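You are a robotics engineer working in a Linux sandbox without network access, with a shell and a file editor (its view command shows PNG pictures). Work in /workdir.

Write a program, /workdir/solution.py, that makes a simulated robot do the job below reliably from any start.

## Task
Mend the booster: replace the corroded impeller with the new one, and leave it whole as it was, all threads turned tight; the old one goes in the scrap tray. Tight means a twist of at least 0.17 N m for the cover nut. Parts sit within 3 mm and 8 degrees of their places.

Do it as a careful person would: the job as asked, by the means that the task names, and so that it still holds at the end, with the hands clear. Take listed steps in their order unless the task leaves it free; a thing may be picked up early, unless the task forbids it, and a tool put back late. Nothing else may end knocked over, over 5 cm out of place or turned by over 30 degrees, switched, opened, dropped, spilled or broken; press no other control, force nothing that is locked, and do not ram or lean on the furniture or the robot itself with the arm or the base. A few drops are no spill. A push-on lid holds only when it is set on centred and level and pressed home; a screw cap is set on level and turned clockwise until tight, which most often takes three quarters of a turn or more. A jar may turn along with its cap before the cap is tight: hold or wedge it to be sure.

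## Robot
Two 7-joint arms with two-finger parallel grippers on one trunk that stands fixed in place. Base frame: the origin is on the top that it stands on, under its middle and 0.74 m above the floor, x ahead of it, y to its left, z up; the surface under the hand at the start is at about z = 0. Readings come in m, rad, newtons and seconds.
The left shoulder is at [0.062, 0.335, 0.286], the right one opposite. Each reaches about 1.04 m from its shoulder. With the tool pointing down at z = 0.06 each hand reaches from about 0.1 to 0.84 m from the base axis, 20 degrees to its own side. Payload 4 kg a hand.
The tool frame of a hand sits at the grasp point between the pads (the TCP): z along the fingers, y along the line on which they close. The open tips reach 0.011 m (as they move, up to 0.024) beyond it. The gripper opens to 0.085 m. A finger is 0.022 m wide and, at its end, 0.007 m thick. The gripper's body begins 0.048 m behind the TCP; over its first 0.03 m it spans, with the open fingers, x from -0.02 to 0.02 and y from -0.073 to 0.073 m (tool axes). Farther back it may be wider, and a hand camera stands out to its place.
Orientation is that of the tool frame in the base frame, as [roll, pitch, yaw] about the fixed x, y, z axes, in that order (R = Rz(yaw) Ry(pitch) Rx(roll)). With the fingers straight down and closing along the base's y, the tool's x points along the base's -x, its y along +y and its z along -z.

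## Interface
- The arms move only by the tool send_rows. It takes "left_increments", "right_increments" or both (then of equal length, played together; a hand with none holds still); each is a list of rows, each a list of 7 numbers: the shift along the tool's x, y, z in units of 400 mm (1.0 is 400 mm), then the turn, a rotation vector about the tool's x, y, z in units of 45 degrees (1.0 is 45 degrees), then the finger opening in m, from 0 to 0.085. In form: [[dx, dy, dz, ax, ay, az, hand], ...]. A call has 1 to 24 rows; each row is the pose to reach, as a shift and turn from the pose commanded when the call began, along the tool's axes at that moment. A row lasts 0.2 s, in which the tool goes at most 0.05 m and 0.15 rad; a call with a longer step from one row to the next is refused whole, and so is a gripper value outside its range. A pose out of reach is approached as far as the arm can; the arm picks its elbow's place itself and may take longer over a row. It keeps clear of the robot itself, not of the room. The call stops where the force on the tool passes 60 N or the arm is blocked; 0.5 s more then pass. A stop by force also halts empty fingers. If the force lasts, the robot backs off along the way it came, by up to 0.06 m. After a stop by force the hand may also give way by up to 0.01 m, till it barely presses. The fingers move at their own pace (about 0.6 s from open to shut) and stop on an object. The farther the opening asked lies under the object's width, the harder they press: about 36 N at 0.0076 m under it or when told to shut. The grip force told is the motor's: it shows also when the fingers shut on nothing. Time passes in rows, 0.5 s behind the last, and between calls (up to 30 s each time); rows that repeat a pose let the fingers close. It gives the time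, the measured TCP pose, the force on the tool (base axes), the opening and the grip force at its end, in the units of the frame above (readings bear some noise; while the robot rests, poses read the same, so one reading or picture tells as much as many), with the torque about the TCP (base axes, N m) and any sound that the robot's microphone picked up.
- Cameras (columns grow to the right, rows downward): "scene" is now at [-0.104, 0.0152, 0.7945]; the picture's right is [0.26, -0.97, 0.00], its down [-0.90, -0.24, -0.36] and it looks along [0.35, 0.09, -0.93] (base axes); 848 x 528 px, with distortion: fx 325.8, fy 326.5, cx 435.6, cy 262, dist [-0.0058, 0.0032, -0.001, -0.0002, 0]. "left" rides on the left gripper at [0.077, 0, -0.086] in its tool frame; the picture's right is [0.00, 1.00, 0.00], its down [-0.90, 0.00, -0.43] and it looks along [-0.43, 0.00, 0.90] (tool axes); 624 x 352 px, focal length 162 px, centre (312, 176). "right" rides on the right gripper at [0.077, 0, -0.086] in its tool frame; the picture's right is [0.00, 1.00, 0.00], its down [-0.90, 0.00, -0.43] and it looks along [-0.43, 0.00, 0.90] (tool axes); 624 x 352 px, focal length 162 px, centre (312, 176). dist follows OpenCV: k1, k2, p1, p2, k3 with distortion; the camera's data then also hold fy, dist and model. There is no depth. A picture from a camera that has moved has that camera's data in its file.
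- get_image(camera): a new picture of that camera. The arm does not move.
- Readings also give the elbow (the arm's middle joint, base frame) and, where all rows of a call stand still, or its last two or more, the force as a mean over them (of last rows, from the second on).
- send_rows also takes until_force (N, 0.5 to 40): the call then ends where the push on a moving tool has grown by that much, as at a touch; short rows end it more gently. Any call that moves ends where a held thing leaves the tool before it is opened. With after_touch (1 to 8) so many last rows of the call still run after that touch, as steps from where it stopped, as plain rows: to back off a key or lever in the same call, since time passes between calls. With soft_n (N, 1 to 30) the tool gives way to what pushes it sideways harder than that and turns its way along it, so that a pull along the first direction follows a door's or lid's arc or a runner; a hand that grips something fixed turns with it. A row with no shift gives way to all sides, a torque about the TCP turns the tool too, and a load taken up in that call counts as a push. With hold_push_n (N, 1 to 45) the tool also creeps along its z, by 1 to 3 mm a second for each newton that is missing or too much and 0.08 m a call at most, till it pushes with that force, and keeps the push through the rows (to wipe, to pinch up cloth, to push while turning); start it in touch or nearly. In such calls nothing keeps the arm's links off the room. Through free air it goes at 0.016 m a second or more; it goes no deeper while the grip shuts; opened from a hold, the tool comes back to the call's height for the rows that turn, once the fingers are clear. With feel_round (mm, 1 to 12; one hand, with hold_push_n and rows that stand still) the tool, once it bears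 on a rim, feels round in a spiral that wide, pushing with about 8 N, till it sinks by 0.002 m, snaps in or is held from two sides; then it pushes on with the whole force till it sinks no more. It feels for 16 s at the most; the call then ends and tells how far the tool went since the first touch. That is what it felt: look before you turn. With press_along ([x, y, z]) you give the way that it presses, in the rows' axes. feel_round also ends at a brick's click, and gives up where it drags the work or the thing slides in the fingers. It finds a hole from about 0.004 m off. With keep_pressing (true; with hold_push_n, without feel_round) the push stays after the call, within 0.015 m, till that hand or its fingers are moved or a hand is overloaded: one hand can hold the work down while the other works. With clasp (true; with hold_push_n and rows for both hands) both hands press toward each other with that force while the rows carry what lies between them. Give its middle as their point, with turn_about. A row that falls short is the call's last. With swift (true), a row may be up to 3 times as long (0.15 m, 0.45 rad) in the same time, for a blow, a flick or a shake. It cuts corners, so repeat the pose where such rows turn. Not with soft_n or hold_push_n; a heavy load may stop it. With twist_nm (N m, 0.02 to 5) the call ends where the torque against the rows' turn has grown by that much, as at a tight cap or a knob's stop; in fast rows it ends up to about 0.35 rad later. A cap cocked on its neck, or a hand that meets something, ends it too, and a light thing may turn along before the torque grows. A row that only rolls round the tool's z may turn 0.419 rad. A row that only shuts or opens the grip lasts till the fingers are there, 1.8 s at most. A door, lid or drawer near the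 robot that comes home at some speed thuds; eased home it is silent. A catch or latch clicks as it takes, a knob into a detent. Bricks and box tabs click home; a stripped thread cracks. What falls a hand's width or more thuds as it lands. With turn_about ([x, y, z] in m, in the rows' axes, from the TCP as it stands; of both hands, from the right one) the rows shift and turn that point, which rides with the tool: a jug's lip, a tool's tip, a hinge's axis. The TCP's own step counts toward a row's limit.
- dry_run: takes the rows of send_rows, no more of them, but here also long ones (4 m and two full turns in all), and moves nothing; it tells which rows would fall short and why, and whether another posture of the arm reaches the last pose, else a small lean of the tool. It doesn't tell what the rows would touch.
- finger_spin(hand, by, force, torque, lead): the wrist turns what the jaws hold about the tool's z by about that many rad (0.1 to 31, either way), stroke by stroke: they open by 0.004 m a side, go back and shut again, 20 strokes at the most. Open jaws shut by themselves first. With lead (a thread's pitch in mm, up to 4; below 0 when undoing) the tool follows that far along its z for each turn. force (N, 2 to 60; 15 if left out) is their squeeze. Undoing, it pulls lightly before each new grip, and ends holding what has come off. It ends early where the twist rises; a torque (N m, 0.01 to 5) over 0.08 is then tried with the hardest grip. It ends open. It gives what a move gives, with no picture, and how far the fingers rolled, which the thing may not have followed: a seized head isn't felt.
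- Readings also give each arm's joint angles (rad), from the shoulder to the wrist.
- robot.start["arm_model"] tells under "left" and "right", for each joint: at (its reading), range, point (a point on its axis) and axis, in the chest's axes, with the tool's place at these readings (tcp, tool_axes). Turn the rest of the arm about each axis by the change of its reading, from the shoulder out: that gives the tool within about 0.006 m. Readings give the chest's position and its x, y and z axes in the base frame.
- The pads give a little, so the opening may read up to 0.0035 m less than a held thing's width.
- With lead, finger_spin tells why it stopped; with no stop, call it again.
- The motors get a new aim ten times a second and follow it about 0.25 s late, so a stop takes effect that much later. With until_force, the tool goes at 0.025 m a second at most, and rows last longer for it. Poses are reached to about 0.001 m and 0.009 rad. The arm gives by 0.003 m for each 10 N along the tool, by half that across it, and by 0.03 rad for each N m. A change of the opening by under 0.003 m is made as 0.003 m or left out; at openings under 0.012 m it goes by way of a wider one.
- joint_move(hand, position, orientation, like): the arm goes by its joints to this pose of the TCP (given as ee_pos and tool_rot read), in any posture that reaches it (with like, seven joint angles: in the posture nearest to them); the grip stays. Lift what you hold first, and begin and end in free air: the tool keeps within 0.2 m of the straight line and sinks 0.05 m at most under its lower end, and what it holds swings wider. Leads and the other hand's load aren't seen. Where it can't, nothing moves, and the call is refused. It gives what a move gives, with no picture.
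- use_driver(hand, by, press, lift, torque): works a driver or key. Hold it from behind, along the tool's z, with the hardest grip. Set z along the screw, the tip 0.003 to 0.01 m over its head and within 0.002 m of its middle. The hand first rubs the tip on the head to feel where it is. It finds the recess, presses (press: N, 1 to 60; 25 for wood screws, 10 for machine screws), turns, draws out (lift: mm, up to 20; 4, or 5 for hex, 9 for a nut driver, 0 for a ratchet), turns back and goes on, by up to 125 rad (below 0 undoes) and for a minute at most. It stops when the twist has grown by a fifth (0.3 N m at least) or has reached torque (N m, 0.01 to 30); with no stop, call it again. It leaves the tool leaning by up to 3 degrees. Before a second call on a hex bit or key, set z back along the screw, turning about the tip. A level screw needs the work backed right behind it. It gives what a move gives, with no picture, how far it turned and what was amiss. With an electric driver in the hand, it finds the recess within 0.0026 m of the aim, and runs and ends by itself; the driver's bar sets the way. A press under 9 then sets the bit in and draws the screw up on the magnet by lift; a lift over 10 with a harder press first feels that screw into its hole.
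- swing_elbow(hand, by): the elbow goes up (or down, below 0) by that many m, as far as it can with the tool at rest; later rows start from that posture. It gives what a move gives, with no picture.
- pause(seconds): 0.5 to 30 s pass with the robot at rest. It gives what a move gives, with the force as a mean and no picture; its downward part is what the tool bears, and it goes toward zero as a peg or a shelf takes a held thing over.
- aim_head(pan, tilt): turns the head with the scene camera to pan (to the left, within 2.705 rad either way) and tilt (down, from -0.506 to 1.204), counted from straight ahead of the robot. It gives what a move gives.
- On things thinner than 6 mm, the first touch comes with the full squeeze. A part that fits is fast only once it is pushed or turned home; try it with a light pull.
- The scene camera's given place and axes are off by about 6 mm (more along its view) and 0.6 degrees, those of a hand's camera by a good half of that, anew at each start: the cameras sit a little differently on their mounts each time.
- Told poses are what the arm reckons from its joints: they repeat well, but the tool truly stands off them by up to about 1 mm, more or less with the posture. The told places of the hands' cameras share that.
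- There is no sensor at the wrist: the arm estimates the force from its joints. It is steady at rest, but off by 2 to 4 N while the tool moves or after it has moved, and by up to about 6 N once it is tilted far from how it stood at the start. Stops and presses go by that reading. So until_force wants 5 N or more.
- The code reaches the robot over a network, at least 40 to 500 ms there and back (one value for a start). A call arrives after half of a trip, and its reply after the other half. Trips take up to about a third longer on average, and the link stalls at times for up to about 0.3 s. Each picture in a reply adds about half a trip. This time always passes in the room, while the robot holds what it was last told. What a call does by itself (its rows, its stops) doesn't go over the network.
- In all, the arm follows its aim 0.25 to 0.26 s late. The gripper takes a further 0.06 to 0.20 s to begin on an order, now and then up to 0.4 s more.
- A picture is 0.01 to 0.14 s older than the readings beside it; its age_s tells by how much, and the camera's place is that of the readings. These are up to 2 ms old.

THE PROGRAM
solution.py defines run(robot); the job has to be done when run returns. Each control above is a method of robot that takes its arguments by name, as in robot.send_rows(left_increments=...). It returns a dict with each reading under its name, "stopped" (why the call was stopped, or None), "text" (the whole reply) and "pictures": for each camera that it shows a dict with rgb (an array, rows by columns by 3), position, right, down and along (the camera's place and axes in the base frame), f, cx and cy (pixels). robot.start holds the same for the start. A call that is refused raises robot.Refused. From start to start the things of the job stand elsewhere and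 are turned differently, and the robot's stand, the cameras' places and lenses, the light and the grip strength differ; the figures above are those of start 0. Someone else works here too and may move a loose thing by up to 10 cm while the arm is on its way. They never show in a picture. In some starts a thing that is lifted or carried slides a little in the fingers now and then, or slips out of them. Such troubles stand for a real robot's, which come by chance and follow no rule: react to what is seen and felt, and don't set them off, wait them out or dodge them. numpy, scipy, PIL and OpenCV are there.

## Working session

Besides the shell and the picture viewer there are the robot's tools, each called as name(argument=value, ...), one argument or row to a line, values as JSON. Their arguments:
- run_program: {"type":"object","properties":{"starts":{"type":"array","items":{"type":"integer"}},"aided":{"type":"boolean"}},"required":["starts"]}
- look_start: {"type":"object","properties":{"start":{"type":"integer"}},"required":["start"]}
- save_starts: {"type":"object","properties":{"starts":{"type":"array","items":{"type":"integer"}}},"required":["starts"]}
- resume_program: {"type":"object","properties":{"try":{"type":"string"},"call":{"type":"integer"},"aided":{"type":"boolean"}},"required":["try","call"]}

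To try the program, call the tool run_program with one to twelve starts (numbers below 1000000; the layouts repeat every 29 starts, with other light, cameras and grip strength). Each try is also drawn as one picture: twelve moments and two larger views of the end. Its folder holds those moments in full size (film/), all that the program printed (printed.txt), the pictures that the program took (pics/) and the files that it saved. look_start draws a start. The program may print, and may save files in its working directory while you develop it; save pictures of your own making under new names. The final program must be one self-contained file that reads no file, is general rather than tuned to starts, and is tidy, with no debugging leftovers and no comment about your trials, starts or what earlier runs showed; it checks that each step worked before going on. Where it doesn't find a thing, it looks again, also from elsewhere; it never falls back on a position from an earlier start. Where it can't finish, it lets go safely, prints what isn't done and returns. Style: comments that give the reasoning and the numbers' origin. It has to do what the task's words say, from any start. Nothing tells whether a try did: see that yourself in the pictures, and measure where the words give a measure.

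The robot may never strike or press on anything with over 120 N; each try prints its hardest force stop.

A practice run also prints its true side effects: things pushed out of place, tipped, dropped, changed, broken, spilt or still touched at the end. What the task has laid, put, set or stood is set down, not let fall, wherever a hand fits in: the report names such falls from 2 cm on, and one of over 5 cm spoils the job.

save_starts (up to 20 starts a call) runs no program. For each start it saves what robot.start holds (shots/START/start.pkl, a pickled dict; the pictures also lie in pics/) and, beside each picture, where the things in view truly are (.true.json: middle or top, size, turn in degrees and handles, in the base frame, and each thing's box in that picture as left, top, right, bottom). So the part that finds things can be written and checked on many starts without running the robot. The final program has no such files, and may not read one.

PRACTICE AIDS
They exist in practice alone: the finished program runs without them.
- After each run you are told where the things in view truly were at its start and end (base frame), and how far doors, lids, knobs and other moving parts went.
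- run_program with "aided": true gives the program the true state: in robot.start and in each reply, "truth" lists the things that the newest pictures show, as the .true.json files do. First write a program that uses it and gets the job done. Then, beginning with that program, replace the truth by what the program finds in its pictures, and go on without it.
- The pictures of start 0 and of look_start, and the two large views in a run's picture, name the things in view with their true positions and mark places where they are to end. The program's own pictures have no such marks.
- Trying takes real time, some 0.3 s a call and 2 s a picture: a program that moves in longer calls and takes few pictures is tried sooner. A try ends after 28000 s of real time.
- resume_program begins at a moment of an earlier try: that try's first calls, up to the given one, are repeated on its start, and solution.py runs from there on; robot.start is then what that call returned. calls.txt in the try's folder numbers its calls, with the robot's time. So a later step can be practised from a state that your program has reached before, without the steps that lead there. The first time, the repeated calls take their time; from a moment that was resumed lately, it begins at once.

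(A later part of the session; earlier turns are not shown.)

run_program(
  starts=[200,201,202,203,204,205,206,207,208,209,210,211],
  aided=false,
)

```text
start 200: the program ran to its end; ended at 902 s after 412 calls; force stops 0; side effects: none; picture: runs/038_start200/film.png
truly, at the start (base frame, m): new impeller middle [0.256, -0.169, 0.012], turned -18.0 degrees; pump cover middle [0.239, -0.03, 0.166], turned -90.0 degrees; cover nut middle [0.277, -0.077, 0.167], turned -90.0 degrees; cover nut middle [0.277, 0.017, 0.167], turned -90.0 degrees; cover nut middle [0.196, -0.03, 0.167], turned -90.0 degrees; booster scrap top [0.26, 0.17, 0.004], turned -90.0 degrees; leaflet middle [0.487, 0.207, 0.133], turned -86.0 degrees; scrap tray middle [0.26, 0.17, 0.014], turned -90.0 degrees; thumb nut middle [0.396, -0.342, 0.008], turned -90.0 degrees; thumb nut middle [0.339, -0.342, 0.008], turned -90.0 degrees; thumb nut middle [0.282, -0.342, 0.008], turned -90.0 degrees; thumb nut middle [0.225, -0.342, 0.008], turned -90.0 degrees; white slat middle [0.415, -0.485, 0.033], turned -90.0 degrees; green slat middle [0.373, -0.485, 0.033], turned -90.0 degrees; white slat middle [0.331, -0.485, 0.033], turned -90.0 degrees
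truly, at the end (base frame, m): new impeller middle [0.25, -0.03, 0.153], turned 91.0 degrees; pump cover middle [0.24, -0.03, 0.166], turned -90.0 degrees; cover nut middle [0.277, -0.077, 0.167], turned 79.0 degrees; cover nut middle [0.277, 0.017, 0.167], turned 57.0 degrees; cover nut middle [0.196, -0.03, 0.167], turned 94.0 degrees; corroded impeller middle [0.262, 0.174, 0.016], turned -112.0 degrees; booster scrap top [0.26, 0.17, 0.004], turned -90.0 degrees; green slat middle [0.373, -0.485, 0.033], turned -90.0 degrees; white slat middle [0.415, -0.485, 0.033], turned -90.0 degrees; white slat middle [0.331, -0.485, 0.033], turned -90.0 degrees; white slat middle [0.289, -0.485, 0.033], turned -90.0 degrees; green slat middle [0.247, -0.485, 0.033], turned -90.0 degrees; leaflet middle [0.487, 0.207, 0.133], turned -86.0 degrees; thumb nut middle [0.396, -0.342, 0.008], turned -90.0 degrees; slat board middle [0.31, -0.485, 0.009], turned -90.0 degrees; thumb nut middle [0.339, -0.342, 0.008], turned -90.0 degrees
The booster is mended.

start 201: the program ran to its end; ended at 917 s after 405 calls; force stops 0; side effects: none; picture: runs/038_start201/film.png
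truly, at the start (base frame, m): new impeller middle [0.107, -0.209, 0.012], turned -164.0 degrees; pump cover middle [0.239, -0.03, 0.166], turned -90.0 degrees; cover nut middle [0.277, -0.077, 0.167], turned -90.0 degrees; cover nut middle [0.277, 0.017, 0.167], turned -90.0 degrees; cover nut middle [0.196, -0.03, 0.167], turned -90.0 degrees; booster scrap top [0.26, 0.17, 0.004], turned -90.0 degrees; leaflet middle [0.483, 0.135, 0.133], turned -86.0 degrees; thumb nut middle [0.339, -0.342, 0.008], turned -90.0 degrees; thumb nut middle [0.282, -0.342, 0.008], turned -90.0 degrees; thumb nut middle [0.396, -0.342, 0.008], turned -90.0 degrees
truly, at the end (base frame, m): new impeller middle [0.25, -0.03, 0.153], turned -90.0 degrees; pump cover middle [0.239, -0.03, 0.166], turned -90.0 degrees; cover nut middle [0.277, -0.077, 0.167], turned 140.0 degrees; cover nut middle [0.277, 0.017, 0.167], turned 149.0 degrees; cover nut middle [0.196, -0.03, 0.167], turned 77.0 degrees; corroded impeller middle [0.261, 0.172, 0.016], turned -111.0 degrees; booster scrap top [0.26, 0.17, 0.004], turned -90.0 degrees; green slat middle [0.373, -0.485, 0.033], turned -90.0 degrees; white slat middle [0.415, -0.485, 0.033], turned -90.0 degrees; white slat middle [0.331, -0.485, 0.033], turned -90.0 degrees; white slat middle [0.289, -0.485, 0.033], turned -90.0 degrees; green slat middle [0.247, -0.485, 0.033], turned -90.0 degrees; thumb nut middle [0.396, -0.342, 0.008], turned -90.0 degrees; slat board middle [0.31, -0.485, 0.009], turned -90.0 degrees; thumb nut middle [0.339, -0.342, 0.008], turned -90.0 degrees; white slat middle [0.205, -0.485, 0.033], turned -90.0 degrees
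The booster is mended.

start 202: the program ran to its end; ended at 966 s after 402 calls; force stops 0; side effects: none; picture: runs/038_start202/film.png
truly, at the start (base frame, m): new impeller middle [0.246, -0.26, 0.012], turned -48.0 degrees; pump cover middle [0.239, -0.13, 0.166], turned -90.0 degrees; cover nut middle [0.277, -0.177, 0.167], turned -90.0 degrees; cover nut middle [0.277, -0.083, 0.167], turned -90.0 degrees; cover nut middle [0.196, -0.13, 0.167], turned -90.0 degrees; booster scrap top [0.26, 0.07, 0.004], turned -90.0 degrees; thumb nut middle [0.339, -0.442, 0.008], turned -90.0 degrees; thumb nut middle [0.282, -0.442, 0.008], turned -90.0 degrees; leaflet middle [0.511, 0.109, 0.133], turned -110.0 degrees; thumb nut middle [0.396, -0.442, 0.008], turned -90.0 degrees; thumb nut middle [0.225, -0.442, 0.008], turned -90.0 degrees
truly, at the end (base frame, m): new impeller middle [0.25, -0.13, 0.153], turned 0.0 degrees; pump cover middle [0.24, -0.13, 0.166], turned -90.0 degrees; cover nut middle [0.277, -0.177, 0.167], turned 85.0 degrees; cover nut middle [0.277, -0.083, 0.167], turned 117.0 degrees; cover nut middle [0.196, -0.13, 0.167], turned 138.0 degrees; corroded impeller middle [0.261, 0.072, 0.016], turned -116.0 degrees; booster scrap top [0.26, 0.07, 0.004], turned -90.0 degrees; thumb nut middle [0.396, -0.442, 0.008], turned -90.0 degrees; thumb nut middle [0.339, -0.442, 0.008], turned -90.0 degrees; white slat middle [0.415, -0.585, 0.033], turned -90.0 degrees; green slat middle [0.373, -0.585, 0.033], turned -90.0 degrees; white slat middle [0.331, -0.585, 0.033], turned -90.0 degrees; thumb nut middle [0.282, -0.442, 0.008], turned -90.0 degrees; white slat middle [0.289, -0.585, 0.033], turned -90.0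 degrees; green slat middle [0.247, -0.585, 0.033], turned -90.0 degrees
The booster is mended.

start 203: the program ran to its end; ended at 1118 s after 513 calls; force stops 0; side effects: none; picture: runs/038_start203/film.png
truly, at the start (base frame, m): new impeller middle [0.057, -0.104, 0.012], turned 173.0 degrees; pump cover middle [0.189, -0.08, 0.166], turned -90.0 degrees; cover nut middle [0.227, -0.127, 0.167], turned -90.0 degrees; cover nut middle [0.227, -0.033, 0.167], turned -90.0 degrees; cover nut middle [0.146, -0.08, 0.167], turned -90.0 degrees; booster scrap top [0.21, 0.12, 0.004], turned -90.0 degrees; leaflet middle [0.511, 0.07, 0.133], turned -99.0 degrees
truly, at the end (base frame, m): new impeller middle [0.2, -0.08, 0.153], turned 90.0 degrees; pump cover middle [0.19, -0.081, 0.166], turned -90.0 degrees; cover nut middle [0.227, -0.127, 0.167], turned 64.0 degrees; cover nut middle [0.227, -0.033, 0.167], turned 104.0 degrees; cover nut middle [0.146, -0.08, 0.167], turned 119.0 degrees; corroded impeller middle [0.211, 0.122, 0.016], turned -108.0 degrees; booster scrap top [0.21, 0.12, 0.004], turned -90.0 degrees; white slat middle [0.365, -0.535, 0.033], turned -90.0 degrees; green slat middle [0.323, -0.535, 0.033], turned -90.0 degrees; thumb nut middle [0.346, -0.392, 0.008], turned -90.0 degrees; white slat middle [0.281, -0.535, 0.033], turned -90.0 degrees; thumb nut middle [0.289, -0.392, 0.008], turned -90.0 degrees; white slat middle [0.239, -0.535, 0.033], turned -90.0 degrees; thumb nut middle [0.232, -0.392, 0.008], turned -90.0 degrees
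The booster is mended.

start 204: the program ran to its end; ended at 924 s after 421 calls; force stops 0; side effects: none; picture: runs/038_start204/film.png
truly, at the start (base frame, m): new impeller middle [0.167, -0.202, 0.012], turned -44.0 degrees; pump cover middle [0.239, -0.08, 0.166], turned -90.0 degrees; cover nut middle [0.277, -0.127, 0.167], turned -90.0 degrees; cover nut middle [0.277, -0.033, 0.167], turned -90.0 degrees; cover nut middle [0.196, -0.08, 0.167], turned -90.0 degrees; booster scrap top [0.26, 0.12, 0.004], turned -90.0 degrees; leaflet middle [0.524, 0.064, 0.133], turned -83.0 degrees; scrap tray middle [0.26, 0.12, 0.014], turned -90.0 degrees
truly, at the end (base frame, m): new impeller middle [0.25, -0.08, 0.153], turned 89.0 degrees; pump cover middle [0.24, -0.08, 0.166], turned -90.0 degrees; cover nut middle [0.277, -0.127, 0.167], turned 132.0 degrees; cover nut middle [0.277, -0.033, 0.167], turned 124.0 degrees; cover nut middle [0.196, -0.08, 0.167], turned 51.0 degrees; corroded impeller middle [0.26, 0.121, 0.016], turned -113.0 degrees; booster scrap top [0.26, 0.12, 0.004], turned -90.0 degrees; white slat middle [0.415, -0.535, 0.033], turned -90.0 degrees; green slat middle [0.373, -0.535, 0.033], turned -90.0 degrees; white slat middle [0.331, -0.535, 0.033], turned -90.0 degrees; thumb nut middle [0.396, -0.392, 0.008], turned -90.0 degrees; white slat middle [0.289, -0.535, 0.033], turned -90.0 degrees; thumb nut middle [0.339, -0.392, 0.008], turned -90.0 degrees; green slat middle [0.247, -0.535, 0.033], turned -90.0 degrees; thumb nut middle [0.282, -0.392, 0.008], turned -90.0 degrees; slat board middle [0.31, -0.535, 0.009], turned -90.0 degrees
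The booster is mended.

start 205: the program ran to its end; ended at 874 s after 421 calls; force stops 0; side effects: none; picture: runs/038_start205/film.png
truly, at the start (base frame, m): new impeller middle [0.309, -0.196, 0.012], turned -3.0 degrees; pump cover middle [0.239, -0.03, 0.166], turned -90.0 degrees; cover nut middle [0.277, -0.077, 0.167], turned -90.0 degrees; cover nut middle [0.277, 0.017, 0.167], turned -90.0 degrees; cover nut middle [0.196, -0.03, 0.167], turned -90.0 degrees; booster scrap top [0.26, 0.17, 0.004], turned -90.0 degrees; leaflet middle [0.485, 0.202, 0.133], turned -96.0 degrees; scrap tray middle [0.26, 0.17, 0.014], turned -90.0 degrees; thumb nut middle [0.339, -0.342, 0.008], turned -90.0 degrees
truly, at the end (base frame, m): new impeller middle [0.25, -0.03, 0.153], turned 0.0 degrees; pump cover middle [0.239, -0.03, 0.166], turned -90.0 degrees; cover nut middle [0.277, -0.077, 0.167], turned 122.0 degrees; cover nut middle [0.277, 0.017, 0.167], turned 127.0 degrees; cover nut middle [0.196, -0.03, 0.167], turned 89.0 degrees; corroded impeller middle [0.26, 0.172, 0.016], turned -111.0 degrees; booster scrap top [0.26, 0.17, 0.004], turned -90.0 degrees; green slat middle [0.373, -0.485, 0.033], turned -90.0 degrees; white slat middle [0.415, -0.485, 0.033], turned -90.0 degrees; white slat middle [0.331, -0.485, 0.033], turned -90.0 degrees; white slat middle [0.289, -0.485, 0.033], turned -90.0 degrees; green slat middle [0.247, -0.485, 0.033], turned -90.0 degrees; leaflet middle [0.485, 0.202, 0.133], turned -96.0 degrees; thumb nut middle [0.396, -0.342, 0.008], turned -90.0 degrees; slat board middle [0.31, -0.485, 0.009], turned -90.0 degrees; thumb nut middle [0.339, -0.342, 0.008], turned -90.0 degrees
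The booster is mended.

start 206: the program ran to its end; ended at 1042 s after 452 calls; force stops 0; side effects: none; picture: runs/038_start206/film.png
truly, at the start (base frame, m): new impeller middle [0.269, -0.274, 0.012], turned -157.0 degrees; pump cover middle [0.239, -0.03, 0.166], turned -90.0 degrees; cover nut middle [0.277, -0.077, 0.167], turned -90.0 degrees; cover nut middle [0.277, 0.017, 0.167], turned -90.0 degrees; cover nut middle [0.196, -0.03, 0.167], turned -90.0 degrees; booster scrap top [0.26, 0.17, 0.004], turned -90.0 degrees; thumb nut middle [0.396, -0.342, 0.008], turned -90.0 degrees; leaflet middle [0.489, 0.126, 0.133], turned -101.0 degrees; thumb nut middle [0.339, -0.342, 0.008], turned -90.0 degrees; white slat middle [0.415, -0.485, 0.033], turned -90.0 degrees; green slat middle [0.373, -0.485, 0.033], turned -90.0 degrees; thumb nut middle [0.282, -0.342, 0.008], turned -90.0 degrees; white slat middle [0.331, -0.485, 0.033], turned -90.0 degrees; white slat middle [0.289, -0.485, 0.033], turned -90.0 degrees; thumb nut middle [0.225, -0.342, 0.008], turned -90.0 degrees; slat board middle [0.31, -0.485, 0.009], turned -90.0 degrees
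truly, at the end (base frame, m): new impeller middle [0.25, -0.03, 0.153], turned -91.0 degrees; pump cover middle [0.24, -0.03, 0.166], turned -90.0 degrees; cover nut middle [0.277, -0.077, 0.167], turned 158.0 degrees; cover nut middle [0.277, 0.017, 0.167], turned 43.0 degrees; cover nut middle [0.196, -0.03, 0.167], turned 107.0 degrees; corroded impeller middle [0.261, 0.172, 0.016], turned -113.0 degrees; booster scrap top [0.26, 0.17, 0.004], turned -90.0 degrees; green slat middle [0.373, -0.485, 0.033], turned -90.0 degrees; white slat middle [0.415, -0.485, 0.033], turned -90.0 degrees; white slat middle [0.331, -0.485, 0.033], turned -90.0 degrees; white slat middle [0.289, -0.485, 0.033], turned -90.0 degrees; green slat middle [0.247, -0.485, 0.033], turned -90.0 degrees; thumb nut middle [0.396, -0.342, 0.008], turned -90.0 degrees; slat board middle [0.31, -0.485, 0.009], turned -90.0 degrees; thumb nut middle [0.339, -0.342, 0.008], turned -90.0 degrees; white slat middle [0.205, -0.485, 0.033], turned -90.0 degrees
The booster is mended.

start 207: the program ran to its end; ended at 3135 s after 1710 calls; force stops 0; side effects: none; picture: runs/038_start207/film.png
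truly, at the start (base frame, m): new impeller middle [0.245, -0.198, 0.012], turned 1.0 degrees; pump cover middle [0.239, -0.03, 0.166], turned -90.0 degrees; cover nut middle [0.277, -0.077, 0.167], turned -90.0 degrees; cover nut middle [0.277, 0.017, 0.167], turned -90.0 degrees; cover nut middle [0.196, -0.03, 0.167], turned -90.0 degrees; booster scrap top [0.256, 0.113, 0.004], turned -175.0 degrees; leaflet middle [0.511, 0.146, 0.133], turned -77.0 degrees; thumb nut middle [0.396, -0.342, 0.008], turned -90.0 degrees; thumb nut middle [0.339, -0.342, 0.008], turned -90.0 degrees; scrap tray middle [0.256, 0.113, 0.014], turned -175.0 degrees; thumb nut middle [0.282, -0.342, 0.008], turned -90.0 degrees; thumb nut middle [0.225, -0.342, 0.008], turned -90.0 degrees; white slat middle [0.415, -0.485, 0.033], turned -90.0 degrees; green slat middle [0.373, -0.485, 0.033], turned -90.0 degrees; white slat middle [0.331, -0.485, 0.033], turned -90.0 degrees
truly, at the end (base frame, m): new impeller middle [0.25, -0.03, 0.153], turned 1.0 degrees; pump cover middle [0.363, -0.131, 0.016], turned 46.0 degrees; cover nut middle [0.449, -0.15, 0.009], turned -28.0 degrees; cover nut middle [0.331, -0.209, 0.009], turned -3.0 degrees; corroded impeller middle [0.258, 0.111, 0.016], turned -114.0 degrees; booster scrap top [0.256, 0.113, 0.004], turned -175.0 degrees; green slat middle [0.373, -0.485, 0.033], turned -90.0 degrees; white slat middle [0.415, -0.485, 0.033], turned -90.0 degrees; white slat middle [0.331, -0.485, 0.033], turned -90.0 degrees; white slat middle [0.289, -0.485, 0.033], turned -90.0 degrees; green slat middle [0.247, -0.485, 0.033], turned -90.0 degrees; thumb nut middle [0.396, -0.342, 0.008], turned -90.0 degrees; slat board middle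 [0.31, -0.485, 0.009], turned -90.0 degrees; thumb nut middle [0.339, -0.342, 0.008], turned -90.0 degrees; white slat middle [0.205, -0.485, 0.033], turned -90.0 degrees; thumb nut middle [0.282, -0.342, 0.008], turned -90.0 degrees
Stopped, as the cover is not between the fingers. Not done: fit the cover; screw the first nut tight; screw the second nut tight; screw the third nut tight

start 208: the program ran to its end; ended at 1211 s after 526 calls; force stops 0; side effects: none; picture: runs/038_start208/film.png
truly, at the start (base frame, m): new impeller middle [0.11, -0.239, 0.012], turned 98.0 degrees; pump cover middle [0.139, -0.08, 0.166], turned -90.0 degrees; cover nut middle [0.177, -0.127, 0.167], turned -90.0 degrees; cover nut middle [0.177, -0.033, 0.167], turned -90.0 degrees; cover nut middle [0.096, -0.08, 0.167], turned -90.0 degrees; booster scrap top [0.16, 0.12, 0.004], turned -90.0 degrees; leaflet middle [0.434, 0.038, 0.133], turned -70.0 degrees; white slat middle [0.315, -0.535, 0.033], turned -90.0 degrees; green slat middle [0.273, -0.535, 0.033], turned -90.0 degrees; white slat middle [0.231, -0.535, 0.033], turned -90.0 degrees; thumb nut middle [0.296, -0.392, 0.008], turned -90.0 degrees; white slat middle [0.189, -0.535, 0.033], turned -90.0 degrees; thumb nut middle [0.239, -0.392, 0.008], turned -90.0 degrees; slat board middle [0.21, -0.535, 0.009], turned -90.0 degrees; leaflet middle [0.676, -0.425, 0.133], turned 90.0 degrees; green slat middle [0.147, -0.535, 0.033], turned -90.0 degrees
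truly, at the end (base frame, m): pump cover middle [0.139, -0.079, 0.166], turned -90.0 degrees; cover nut middle [0.177, -0.127, 0.167], turned -34.0 degrees; cover nut middle [0.177, -0.033, 0.167], turned 121.0 degrees; cover nut middle [0.096, -0.08, 0.167], turned -168.0 degrees; corroded impeller middle [0.161, 0.121, 0.016], turned -102.0 degrees; booster scrap top [0.16, 0.12, 0.004], turned -90.0 degrees; white slat middle [0.315, -0.535, 0.033], turned -90.0 degrees; green slat middle [0.273, -0.535, 0.033], turned -90.0 degrees; thumb nut middle [0.296, -0.392, 0.008], turned -90.0 degrees; white slat middle [0.231, -0.535, 0.033], turned -90.0 degrees; thumb nut middle [0.239, -0.392, 0.008], turned -90.0 degrees
The booster is mended.

start 209: the program ran to its end; ended at 1101 s after 619 calls; force stops 0; side effects: none; picture: runs/038_start209/film.png
truly, at the start (base frame, m): new impeller middle [0.003, -0.126, 0.012], turned 123.0 degrees; pump cover middle [0.189, -0.08, 0.166], turned -90.0 degrees; cover nut middle [0.227, -0.127, 0.167], turned -90.0 degrees; cover nut middle [0.227, -0.033, 0.167], turned -90.0 degrees; cover nut middle [0.146, -0.08, 0.167], turned -90.0 degrees; booster scrap top [0.21, 0.12, 0.004], turned -90.0 degrees; leaflet middle [0.396, 0.036, 0.133], turned -94.0 degrees; thumb nut middle [0.346, -0.392, 0.008], turned -90.0 degrees; leaflet middle [0.781, 0.195, 0.133], turned 90.0 degrees; thumb nut middle [0.289, -0.392, 0.008], turned -90.0 degrees; thumb nut middle [0.232, -0.392, 0.008], turned -90.0 degrees; green slat middle [0.323, -0.535, 0.033], turned -90.0 degrees; thumb nut middle [0.175, -0.392, 0.008], turned -90.0 degrees; white slat middle [0.365, -0.535, 0.033], turned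 -90.0 degrees; white slat middle [0.281, -0.535, 0.033], turned -90.0 degrees; white slat middle [0.239, -0.535, 0.033], turned -90.0 degrees
truly, at the end (base frame, m): new impeller middle [0.003, -0.126, 0.012], turned 123.0 degrees; pump cover middle [0.189, -0.08, 0.166], turned -90.0 degrees; cover nut middle [0.358, -0.301, 0.009], turned -140.0 degrees; cover nut middle [0.478, -0.261, 0.009], turned 131.0 degrees; cover nut middle [0.116, 0.321, 0.012], turned 100.0 degrees; booster scrap top [0.21, 0.12, 0.004], turned -90.0 degrees; white slat middle [0.365, -0.535, 0.033], turned -90.0 degrees; green slat middle [0.323, -0.535, 0.033], turned -90.0 degrees; thumb nut middle [0.346, -0.392, 0.008], turned -90.0 degrees; white slat middle [0.281, -0.535, 0.033], turned -90.0 degrees; thumb nut middle [0.289, -0.392, 0.008], turned -90.0 degrees; white slat middle [0.239, -0.535, 0.033], turned -90.0 degrees; thumb nut middle [0.232, -0.392, 0.008], turned -90.0 degrees
Stopped, as the third nut is lost or out of reach. Not done: take the third nut off; take the cover off; lay the corroded impeller in the tray; fit the new impeller; fit the cover; screw the first nut tight; screw the second nut tight; screw the third nut tight

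start 210: the program ran to its end; ended at 917 s after 384 calls; force stops 0; side effects: none; picture: runs/038_start210/film.png
truly, at the start (base frame, m): new impeller middle [0.298, -0.209, 0.012], turned 95.0 degrees; pump cover middle [0.239, -0.03, 0.166], turned -90.0 degrees; cover nut middle [0.277, -0.077, 0.167], turned -90.0 degrees; cover nut middle [0.277, 0.017, 0.167], turned -90.0 degrees; cover nut middle [0.196, -0.03, 0.167], turned -90.0 degrees; booster scrap top [0.274, 0.115, 0.004], turned 3.0 degrees; thumb nut middle [0.396, -0.342, 0.008], turned -90.0 degrees; thumb nut middle [0.339, -0.342, 0.008], turned -90.0 degrees; thumb nut middle [0.282, -0.342, 0.008], turned -90.0 degrees; thumb nut middle [0.225, -0.342, 0.008], turned -90.0 degrees; leaflet middle [0.482, 0.28, 0.133], turned -86.0 degrees; white slat middle [0.415, -0.485, 0.033], turned -90.0 degrees; green slat middle [0.373, -0.485, 0.033], turned -90.0 degrees; white slat middle [0.331, -0.485, 0.033], turned -90.0 degrees; white slat middle [0.289, -0.485, 0.033], turned -90.0 degrees; scrap tray middle [0.274, 0.115, 0.014], turned 3.0 degrees
truly, at the end (base frame, m): new impeller middle [0.25, -0.03, 0.153], turned 91.0 degrees; pump cover middle [0.241, -0.03, 0.166], turned -90.0 degrees; cover nut middle [0.277, -0.077, 0.167], turned 110.0 degrees; cover nut middle [0.277, 0.017, 0.167], turned 96.0 degrees; cover nut middle [0.196, -0.03, 0.167], turned 121.0 degrees; corroded impeller middle [0.273, 0.113, 0.016], turned -116.0 degrees; booster scrap top [0.274, 0.115, 0.004], turned 3.0 degrees; leaflet middle [0.482, 0.28, 0.133], turned -86.0 degrees; green slat middle [0.373, -0.485, 0.033], turned -90.0 degrees; white slat middle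 [0.415, -0.485, 0.033], turned -90.0 degrees; white slat middle [0.331, -0.485, 0.033], turned -90.0 degrees; white slat middle [0.289, -0.485, 0.033], turned -90.0 degrees; green slat middle [0.247, -0.485, 0.033], turned -90.0 degrees; thumb nut middle [0.396, -0.342, 0.008], turned -90.0 degrees; slat board middle [0.31, -0.485, 0.009], turned -90.0 degrees; thumb nut middle [0.339, -0.342, 0.008], turned -90.0 degrees
The booster is mended.

start 211: the program ran to its end; ended at 938 s after 406 calls; force stops 0; side effects: none; picture: runs/038_start211/film.png
truly, at the start (base frame, m): new impeller middle [0.09, -0.181, 0.012], turned 21.0 degrees; pump cover middle [0.239, -0.13, 0.166], turned -90.0 degrees; cover nut middle [0.277, -0.177, 0.167], turned -90.0 degrees; cover nut middle [0.277, -0.083, 0.167], turned -90.0 degrees; cover nut middle [0.196, -0.13, 0.167], turned -90.0 degrees; booster scrap top [0.26, 0.07, 0.004], turned -90.0 degrees; leaflet middle [0.562, 0.074, 0.133], turned -91.0 degrees; scrap tray middle [0.26, 0.07, 0.014], turned -90.0 degrees
truly, at the end (base frame, m): pump cover middle [0.24, -0.131, 0.166], turned -90.0 degrees; cover nut middle [0.277, -0.177, 0.167], turned 81.0 degrees; cover nut middle [0.277, -0.083, 0.167], turned 112.0 degrees; cover nut middle [0.196, -0.13, 0.167], turned -165.0 degrees; corroded impeller middle [0.26, 0.068, 0.016], turned -116.0 degrees; booster scrap top [0.26, 0.07, 0.004], turned -90.0 degrees; thumb nut middle [0.396, -0.442, 0.008], turned -90.0 degrees; thumb nut middle [0.339, -0.442, 0.008], turned -90.0 degrees; white slat middle [0.415, -0.585, 0.033], turned -90.0 degrees; green slat middle [0.373, -0.585, 0.033], turned -90.0 degrees; white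 slat middle [0.331, -0.585, 0.033], turned -90.0 degrees; thumb nut middle [0.282, -0.442, 0.008], turned -90.0 degrees; white slat middle [0.289, -0.585, 0.033], turned -90.0 degrees; green slat middle [0.247, -0.585, 0.033], turned -90.0 degrees; thumb nut middle [0.225, -0.442, 0.008], turned -90.0 degrees
The booster is mended.
```

```bash
cd /workdir && ls && wc -l src/*.py solution.py && cat build.sh && ls runs | tail -20 && ls runs/038_start207 runs/038_start209
```

```text
build.sh
core1.py
dev
lib0.py
main.py
mont.py
pics
runs
shots
solution.py
src
src_016
start0
truth_tab.py
v
   207 src/a_head.py
   323 src/b_see.py
   307 src/c_arm.py
   754 src/d_job.py
  1591 solution.py
  3182 total
#!/bin/bash
# build.sh [final | "<inject dict>"]
cd /workdir; cat src/[a-z]_*.py > dev/sol.py
if [ "$1" = final ]; then cp dev/sol.py solution.py; else (cat dev/sol.py; sed "s/__INJECT__/${1:-dict()}/" dev/harness.py) > solution.py; fi
python3 -c "import ast;ast.parse(open('solution.py').read())" && wc -l dev/sol.py
035_start127
035_start128
035_start129
035_start130
035_start131
035_start132
036_start130
037_start130
038_start200
038_start201
038_start202
038_start203
038_start204
038_start205
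038_start206
038_start207
038_start208
038_start209
038_start210
038_start211
runs/038_start207:
calls.txt
film
film.png
pics
printed.txt
solution.py

runs/038_start209:
calls.txt
film
film.png
pics
printed.txt
solution.py
```

```bash
cd /workdir && sed -n 1,420p src/d_job.py
```

```text
# ---------------------------------------------------------------- the job

def slant(part, pose):
    """The lean at which a part that is taken at this pose will be upright."""
    x, _, z = part.axis @ pose.axes
    return np.arctan2(x, -z)


def grasp_pose(part, heading, lean=0.0, by_disc=False):
    """Where the tool takes a part, by its handle or else across its disc."""
    def overhang(angle):
        # The fingertips end 5.3 mm past the pads' spot and are 22 mm wide; 2.5 mm is spare.
        return 0.0053 * np.cos(angle) + 0.011 * abs(np.sin(angle)) + 0.0025

    kind, pose = part.kind, Pose(part.centre, heading, lean)
    spot = part.on_axis(kind.ledge / 2 if by_disc else
                        max(kind.hold, kind.ledge + overhang(slant(part, pose))))
    spot[2] = max(spot[2], part.base + overhang(lean))
    return replace(pose, point=spot - PAD_SPOT * pose.axes[:, 2])


class Job:
    """The steps of the job. Each starts with an empty hand and may be tried again."""

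    def __init__(self, robot):
        self.robot = robot
        self.arms = [Arm(robot, side) for side in ('left', 'right')]
        self.worker = self.arm = self.bench = None
        self.nuts = [Part(f'{which} nut', NUT) for which in ('first', 'second', 'third')]
        self.cover = Part('cover', COVER)
        self.old = Part('corroded impeller', OLD_IMPELLER)
        self.new = Part('new impeller', NEW_IMPELLER)
        self.tray = Part('scrap tray', TRAY)
        self.parts = [*self.nuts, self.cover, self.old, self.new, self.tray]
        self.seats = {}     # for each part of the pump, a copy as it sits in its place
        self.strays = set()
        self.bad_spots = []

    # -------- finding the pump and getting to know the bench

    def views_of_room(self):
        """The first pictures, then more from the head and the hands for as long as asked."""
        for picture in self.robot.start['pictures'].values():
            yield View(picture)
        for pan in (0.0, 0.9, -0.9):
            self.robot.aim_head(pan=pan, tilt=1.1)
            yield View(self.robot.get_image(camera='scene')['pictures']['scene'])
        for arm in self.arms:
            for bearing in (1.0, 0.2, -0.6):
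                point = at_height(arm.shoulder + 0.42 * toward(arm.sign * bearing), 0.42)
                arm.follow(arm.line(arm.pose, Pose(point, arm.neutral(point))))
                yield arm.look()
            arm.park()

    def find_pump(self):
        """Find the pump, give it to the nearer arm, and see it again from straight above."""
        for arm in self.arms:
            arm.park()
        for view in self.views_of_room():
            score, axis, _ = spot_pump(view, 0.3 * toward(0), 0.9)
            if score < 0.6:
                continue
            self.worker = self.arm = arm = min(self.arms, key=lambda a: apart(a.shoulder, axis))
            arm.follow(arm.line(arm.pose, Pose(at_height(axis, OVERVIEW), arm.neutral(axis))))
            view = arm.look()
            score, axis, yaw = spot_pump(view, axis, 0.08)
            if score > 0.6:
                return view, axis, yaw
        raise Trouble('the pump is nowhere in sight')

    def survey(self):
        """Measure the pump, calibrate the hand camera, map the bench, find the loose things."""
        overview, axis, yaw = self.find_pump()
        arm, views = self.arm, []
        for winding in np.linspace(TWIST, -TWIST, 4):
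            # At this height the fingertips pass 15 mm over the cover's knob.
            arm.follow(arm.line(arm.pose, Pose(at_height(axis, 0.22), arm.neutral(axis) + winding)))
            views.append(arm.look())
        arm.follow(arm.line(arm.pose, arm.pose.at_height(OVERVIEW)))
        self.axis, yaw, arm.mount, misfit = calibrate(views, axis, yaw)
        if misfit > 0.5:
            raise Trouble('the nuts could not be measured')
        overview.set_mount(arm.mount)

        def blue_toward(bearing):
            ends = [at_height(self.axis, 0.14) + 0.072 * toward(bearing + s) for s in (-0.35, 0.35)]
            return sum(view.sample(view.colours['blue'], np.array(ends)).sum() for view in views)

        # The pipes point away from one of the studs.
        self.pipes = max(yaw + TURN / 2 + np.arange(3) * TURN / 3, key=blue_toward)
        self.bench = Bench(self.axis, self.pipes, [a.shoulder for a in self.arms], self.parts)
        # The cover's first ear is the one opposite the camera at the most natural heading.
        yaw = arm.unwound(yaw + TURN / 2, self.axis, TURN / 3) + TURN / 2
        for nut, stud in zip(self.nuts, circle(STUD_CIRCLE, 3, yaw)):
            self.note_seat(nut, self.axis + stud, NUT_SEAT, 0.0)
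        self.note_seat(self.cover, self.axis, COVER_SEAT, yaw)
        self.note_seat(self.old, self.axis, IMPELLER_SEAT, self.pipes)
        self.seats[self.new] = replace(self.old, kind=NEW_IMPELLER)

        views.append(overview)
        for pose in self.lookouts(self.axis, 0.17):
            arm.follow(arm.line(arm.pose, pose))
            views.append(arm.look())
        self.bench.carve(views)
        for part in (self.tray, self.new):
            cells = self.search_cells(part, FLOORS[:1])
            part.centre = best_spot(cells, [self.patches(view, part, cells) for view in views])
            if part.centre is None and not self.search(part):
                raise Trouble(f'the {part.name} is nowhere in sight')
            self.bench.carve([], [part])

    def note_seat(self, part, point, base, yaw):
        part.centre, part.yaw = at_height(point, base + part.kind.height / 2), yaw
        self.seats[part] = replace(part)

    def seated(self, part):
        return part in self.seats and np.array_equal(part.centre, self.seats[part].centre)

    def lookouts(self, centre, radius):
        """High poses round a point that the arm reaches well clear of the head's post."""
        points = (max(centre[0], 0.11), centre[1], OVERVIEW) + circle(radius, 6 if radius else 1)
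        poses = [Pose(point, self.arm.neutral(point)) for point in points]
        poses = [pose for pose in poses if self.arm.reaches(pose, 0.01) and pose.point[0] > 0.1
                 and apart(pose.point, self.arm.shoulder) > 0.12]
        return sorted(poses, key=lambda pose: pose.heading)

    def look_at(self, point, distance, winding=0.0, ahead=0.0, lean=0.0):
        """A picture with the point about this far beyond the TCP, or None if out of reach."""
        poses, costs = [], []
        for more, tip, turn in product((0, 0.07, 0.15), (0, 0.25, -0.25, 0.5), (0, 0.5, -0.5)):
            pose = Pose(point, self.arm.neutral(point) + winding + turn, lean + tip)
            poses.append(pose.moved(-pose.axes @ (ahead, 0, distance + more)))
            costs.append(0.15 * more + 0.05 * abs(tip) + 0.01 * abs(turn))
        pose = self.choose(poses, costs, self.arm.opening, ample=0.05)
        if pose is None:
            return None
        self.travel(pose)
        return self.arm.look()

    # -------- finding loose parts

    def alike(self, part):
        others = self.bench.known([part])
        return [other for other in others if other.kind.colour == part.kind.colour]

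    def behind_pump(self, view, points):
        low = points[..., 2] < COVER_SEAT - 0.04
        return low & view.in_line(points, self.axis, 0.068, (0.03, 0.08, 0.13, 0.176))

    def could_rest(self, points):
        """The bench ends just behind the robot, and only the pump holds things up high."""
        low = points[..., 2] < 0.1
        return (points[..., 0] > -0.12) & (low | (apart(points, self.axis) < 0.12))

    def search_cells(self, part, floors):
        return np.array([grid(at_height(self.axis, floor + part.kind.height / 2), SURVEYED, 0.004)
                         for floor in floors])

    def patches(self, view, part, cells):
        """Where in these level grids a view may show the part, other known things left out."""
        visible = view.sample(view.open, cells)
        visible[self.behind_pump(view, cells) | ~self.could_rest(cells)] = 0
        for other in self.alike(part):
            ends = other.centre[2] + np.array([-0.5, 0.5]) * other.kind.height
            visible[view.in_line(cells, other.centre, other.kind.radius + 0.002, ends)] = 0
        return np.array([patch_scores(view, part.kind, *level) for level in zip(cells, visible)])

    def fell_back(self, part):
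        """Whether the cover or an impeller that was lost over its seat has dropped into it."""
        likely = part.kind is not NUT and apart(part.centre, self.axis) < 0.01
        if not likely or self.arm is not self.worker or self.arm.bad_grasps:
            return False
        self.hover_over_seat(part)
        view, seat = self.arm.look(), self.seats[part]
        if part is self.cover:
            # The studs fill its holes there, so it is known by hiding the impeller.
            plate = seat.on_axis(COVER.ledge) + circle(0.025)
            back = view.sample(view.colours['blue'], plate).mean() > 0.9
        else:
            back = measure(view, seat, 0.003) is not None
        if back:
            part.centre, part.yaw, part.tip = seat.centre, seat.yaw, seat.tip
        return back

    def search(self, part):
        """Look for a part from above, round where it was last, then ever farther out.

        Returns whether it was found. A part matches by 0.6 to 1.3 in plain view, and by
        as little as 0.1 where other things half hide it, which counts if there is no better.
        """
        last = self.axis if part.centre is None else part.centre
        cells = self.search_cells(part, FLOORS[:1] if part is self.tray else FLOORS)
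        scores, misses, best, found = [], [], 0.08, None
        self.arm.set_fingers(WIDE)
        for pose in (self.lookouts(last, 0) + self.lookouts(last, 0.1)
                     + self.lookouts(self.axis, 0.2) + self.lookouts(self.axis, 0.4)):
            if best > 0.55 or not self.arm.can_follow(self.route(pose, WIDE)):
                continue
            self.travel(pose)
            view = self.arm.look()
            self.bench.carve([view])
            scores.append(self.patches(view, part, cells))
            spot = best_spot(cells, scores, misses) if len(scores) > 2 else None
            if spot is not None:
                guess = Part(part.name, part.kind, spot)
                guess, match = (guess, 1.0) if part is self.tray else self.study(part, guess)
                if match > best and self.could_rest(guess.centre):
                    best, found = match, guess
                misses.append(spot)
        if found:
            part.centre, part.tip = found.centre, found.tip
            part.yaw += fold(found.yaw - part.yaw, part.kind.period)
        return bool(found)

    def study(self, part, guess):
        """See a spot aslant from all round, to tell just how the part lies, if it is there."""
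        views = [self.look_at(guess.centre, 0.1, winding, ahead=-0.02, lean=-0.25)
                 for winding in np.linspace(2.1, -2.1, 4)]
        views = [view for view in views if view and not self.behind_pump(view, guess.centre)]
        hidden = [(other.rims(), []) for other in self.alike(part)]
        if part is self.cover:
            # The open pump is as blue as the cover, but for its chamber.
            solids = [cylinder(at_height(centre, 0) + circle(radius), 0, top)
                      for centre, radius, top in self.bench.pump]
            hidden.append((solids, [at_height(self.axis, COVER_SEAT) + circle(0.036)]))
        return fit_lie(views, guess, hidden) if len(views) > 1 else (guess, 0.0)

    def spot_again(self, part, view):
        """Update a part's place from one close view. Somebody may have moved it by 0.1 m."""
        cells = grid(part.centre, 0.13 + 1.2 * part.kind.radius, 0.002)[None]
        scores = self.patches(view, part, cells)
        best = peak(scores - apart(cells, part.centre))
        if scores[best] < 0.45:
            return False
        # The score is flat on top, so take the middle of its plateau.
        plateau = (scores > 0.9 * scores[best]) & (apart(cells, cells[best]) < part.kind.body)
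        part.centre = cells[plateau].mean(axis=0)
        return True

    # -------- carrying

    def route(self, goal, opening):
        """Up, across with the tool upright, and down, no higher than it takes to keep 2 cm off."""
        arm, start = self.arm, self.arm.pose
        lowest = max(start.point[2], goal.point[2])
        for z in np.arange(lowest, max(lowest, OVERVIEW) + 0.05, 0.02):
            # Upright ends give the same corner twice; the arm cuts corners unless it dwells.
            corners = arm.way_up(start, z) + arm.way_up(goal, z)[::-1]
            across = arm.through(*corners)
            if (self.bench.clearance(across, opening, arm.hold).min() > 0.02
                    and all(arm.reaches(pose) for pose in across[1:])):
                break
        return arm.through(start, *corners, goal)

    def travel(self, goal, opening=None):
        if opening is not None:
            self.arm.opening = opening
        self.arm.follow(self.route(goal, self.arm.opening))

    def choose(self, poses, costs, opening, but=(), ample=0.025):
        """The cheapest of these poses, counting tight room as a cost, that the arm can take.

        The map errs on the safe side and the fingers come down by touch, so at a high
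        cost they alone may try where it shows no room.
        """
        arm = self.arm
        usable = [k for k, pose in enumerate(poses)
                  if abs(arm.winding(pose)) <= TWIST and arm.reaches(pose)]
        gaps = self.bench.clearance([poses[k] for k in usable], opening, but=but) if usable else []
        ranked = sorted((costs[k] - min(gap.min(), ample) + 0.05 * (gap.min() < 0.002), k)
                        for k, gap in zip(usable, gaps) if gap[FINGERS:].min() > 0.002)
        for _, k in ranked[:25]:
            above = poses[k].moved(UP * HOVER)
            if arm.can_follow(self.route(above, opening) + arm.line(above, poses[k])):
                return poses[k]
        return None

    def plan_grasp(self, part, leans=LEANS):
        """The pose at which to take a part and the width to expect, or None for no way.

        The hand leans where it has to, as near the arm's own foot, or to share the turn
        that a tipped part needs between taking it and setting it down.
        """
        arm, kind, poses, costs = self.arm, part.kind, [], []
        by_disc = kind.ledge and 2 * kind.body < WIDE - PLAY and part.axis[2] < 0.6
        width = 2 * kind.body if by_disc else kind.width
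        if kind is COVER and part not in self.strays:
            # With one ear opposite the camera all three holes show past the fingers.
            headings = part.yaw + TURN / 2 + np.arange(3) * TURN / 3
        else:
            headings = np.arctan2(part.axis[1], part.axis[0]) + np.arange(24) * TURN / 24
        for lean, sign, heading in product(leans, (1, -1), headings):
            pose = grasp_pose(part, arm.unwound(heading, part.centre), sign * lean, by_disc)
            askew, left = abs(part.axis @ pose.axes[:, 1]), slant(part, pose)
            if kind is not NUT and not by_disc and (askew > 0.35 or abs(left) > 0.7):
                continue
            cost = 0.002 * abs(arm.winding(pose)) + 0.01 * (not arm.reaches(pose, 0.012))
            cost += 0.012 * (lean > 0) + 0.025 * (lean ** 2 + left ** 2 * (part is not self.old))
            cost += 0.1 * askew + 0.015 * (kind is COVER and heading != headings[0])
            cost += 0.05 * sum(np.linalg.norm(bad.point - pose.point) < 0.02
                               and abs(bad.axes[:, 1] @ pose.axes[:, 1]) > 0.9
                               for bad in arm.bad_grasps)
            if self.in_tray(part):      # fingers that close along its wall do not drag it
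                cost += abs((part.centre - self.tray.centre) @ pose.axes[:, 1])
            poses.append(pose)
            costs.append(cost)
        but = [part, self.tray] if self.in_tray(part) else [part]
        grasp = self.choose(poses, costs, width + PLAY + 0.006, but)
        return grasp and (grasp, width)

    def in_tray(self, part):
        return apart(part.centre, self.tray.centre) < TRAY.body

    def scrapped(self, part):
        """Whether this is the corroded impeller and down in the tray, if only in a corner."""
        inside = apart(part.centre, self.tray.centre) < 0.045 and part.base < 0.012
        return part is self.old and inside

    def pick(self, part, leans=LEANS):
        """Take an upright part from the bench, looking at it again from just above."""
        for _ in range(4):
            plan, planned = self.plan_grasp(part, leans), replace(part)
            if not plan:
                raise Astray(part, 'lies where the hand cannot get at it')
            grasp, width = plan
            self.travel(grasp.moved(UP * HOVER), width + PLAY + 0.01)
            view = self.arm.look()
            # Seen aslant, the middle of its patch of colour may be 1 cm off its axis.
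            reach = 0.005 + 0.015 * abs(grasp.lean)
            seen = self.spot_again(part, view) and measure(view, part, reach)
            if seen:
                part.centre, part.yaw = seen.centre, seen.yaw
            turned = part.yaw - planned.yaw if part.kind is COVER else 0.0
            if apart(part.centre, planned.centre) > 0.012 or abs(turned) > 0.15:
                continue
            if not seen:
                break
            return self.grip(part, grasp_pose(part, grasp.heading + turned, grasp.lean), width)
        raise Astray(part, 'does not stand where it was seen')

    def retrieve(self, part):
        """Find a stray part and move it till it stands upright where the working arm can take it.

        One new grip turns it by up to 1.9 rad, so one that lies upside down may need two. The
        other arm fetches what the working arm cannot see, reach, or grip in three tries.
        """
        for _ in range(6):
            for arm in sorted(self.arms, key=lambda a: (len(a.bad_grasps) // 3, a != self.worker)):
                self.use(arm)
                found = self.fell_back(part) or self.search(part)
                if found and (part is self.tray or self.scrapped(part)):
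                    return self.strays.remove(part)
                plan = found and self.plan_grasp(part)
                if plan:
                    break
            else:
                raise Lost(f'the {part.name} is lost or out of reach')
            if arm is self.worker and self.stands_well(part):
                self.bad_spots.append(part.centre)
                part.centre, part.tip = at_height(part.centre, part.kind.height / 2), np.zeros(3)
                return self.strays.remove(part)
            stud = self.stud_under(part)
            if stud is not None:
                # A nut that drops onto a stud takes the thread again, and must not be pulled.
                part.centre, part.tip = at_height(stud, part.centre[2]), np.zeros(3)
                self.unscrew(part)
                continue
            grasp, width = plan
            self.travel(grasp.moved(UP * HOVER), width + PLAY + 0.006)
            self.grip(part, grasp, width)
            if part is self.old and arm is self.worker and self.tray not in self.strays:
                self.lay_in_tray()
                return self.strays.remove(part)
            self.put_aside()
        raise Trouble(f'the {part.name} will not stand upright')

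    def stands_well(self, part):
        """Upright on the bench, and not at a spot that has been given its chance already."""
        return (part.axis[2] > 0.98 and part.base < 0.003 and not self.in_tray(part)
                and all(apart(part.centre, spot) > 0.01 for spot in self.bad_spots))

    def stud_under(self, part):
        """The place of the stud on which this part stands about upright, if any."""
        studs = [self.seats[nut].centre for nut in self.nuts] if part.axis[2] > 0.9 else []
        return next((stud for stud in studs if apart(stud, part.centre) < 0.004), None)

    def use(self, arm):
        if arm is not self.arm:
            self.arm.park()
            self.arm = arm

    def grip(self, part, grasp, width):
        """Come down on a part, shut the fingers, and note how it sits in them."""
        arm = self.arm
        arm.bad_grasps.append(grasp)
        arm.settle(grasp.at_height(arm.pose.point[2]))
        if arm.touch_down(grasp.point[2], force=10):
            if arm.pose.point[2] > grasp.point[2] + 0.004:
                raise Astray(part, 'is not clear for the fingers')
            arm.shift_up(0.003)
        arm.set_fingers(SHUT)
        # A disc that is taken askew may swing round till the pads lie on its faces.
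        if not part.kind.width - 0.007 < arm.width < width + 0.007:
            raise Astray(part, 'is not between the fingers')
        for each in self.arms:
            each.bad_grasps.clear()
        # The pads have centred it on the closing line.
        across = arm.axes[:, 1]
        centre = part.centre - across * (across @ (part.centre - arm.pose.point))
        self.take(part, replace(part, centre=centre), slant(part, grasp), width)

    def take(self, part, seen, lean=0.0, width=None):
        pose = self.arm.pose
        self.arm.hold = Hold(part, self.arm.axes.T @ (seen.centre - pose.point),
                             seen.yaw - pose.heading, lean, width or part.kind.width)

    def see_in_hand(self, shift, turn):
        """The part in the hand as a picture shows it, unless it is further off than this."""
        view = self.arm.look()
        expected = self.arm.hold.carried(self.arm.pose)
```

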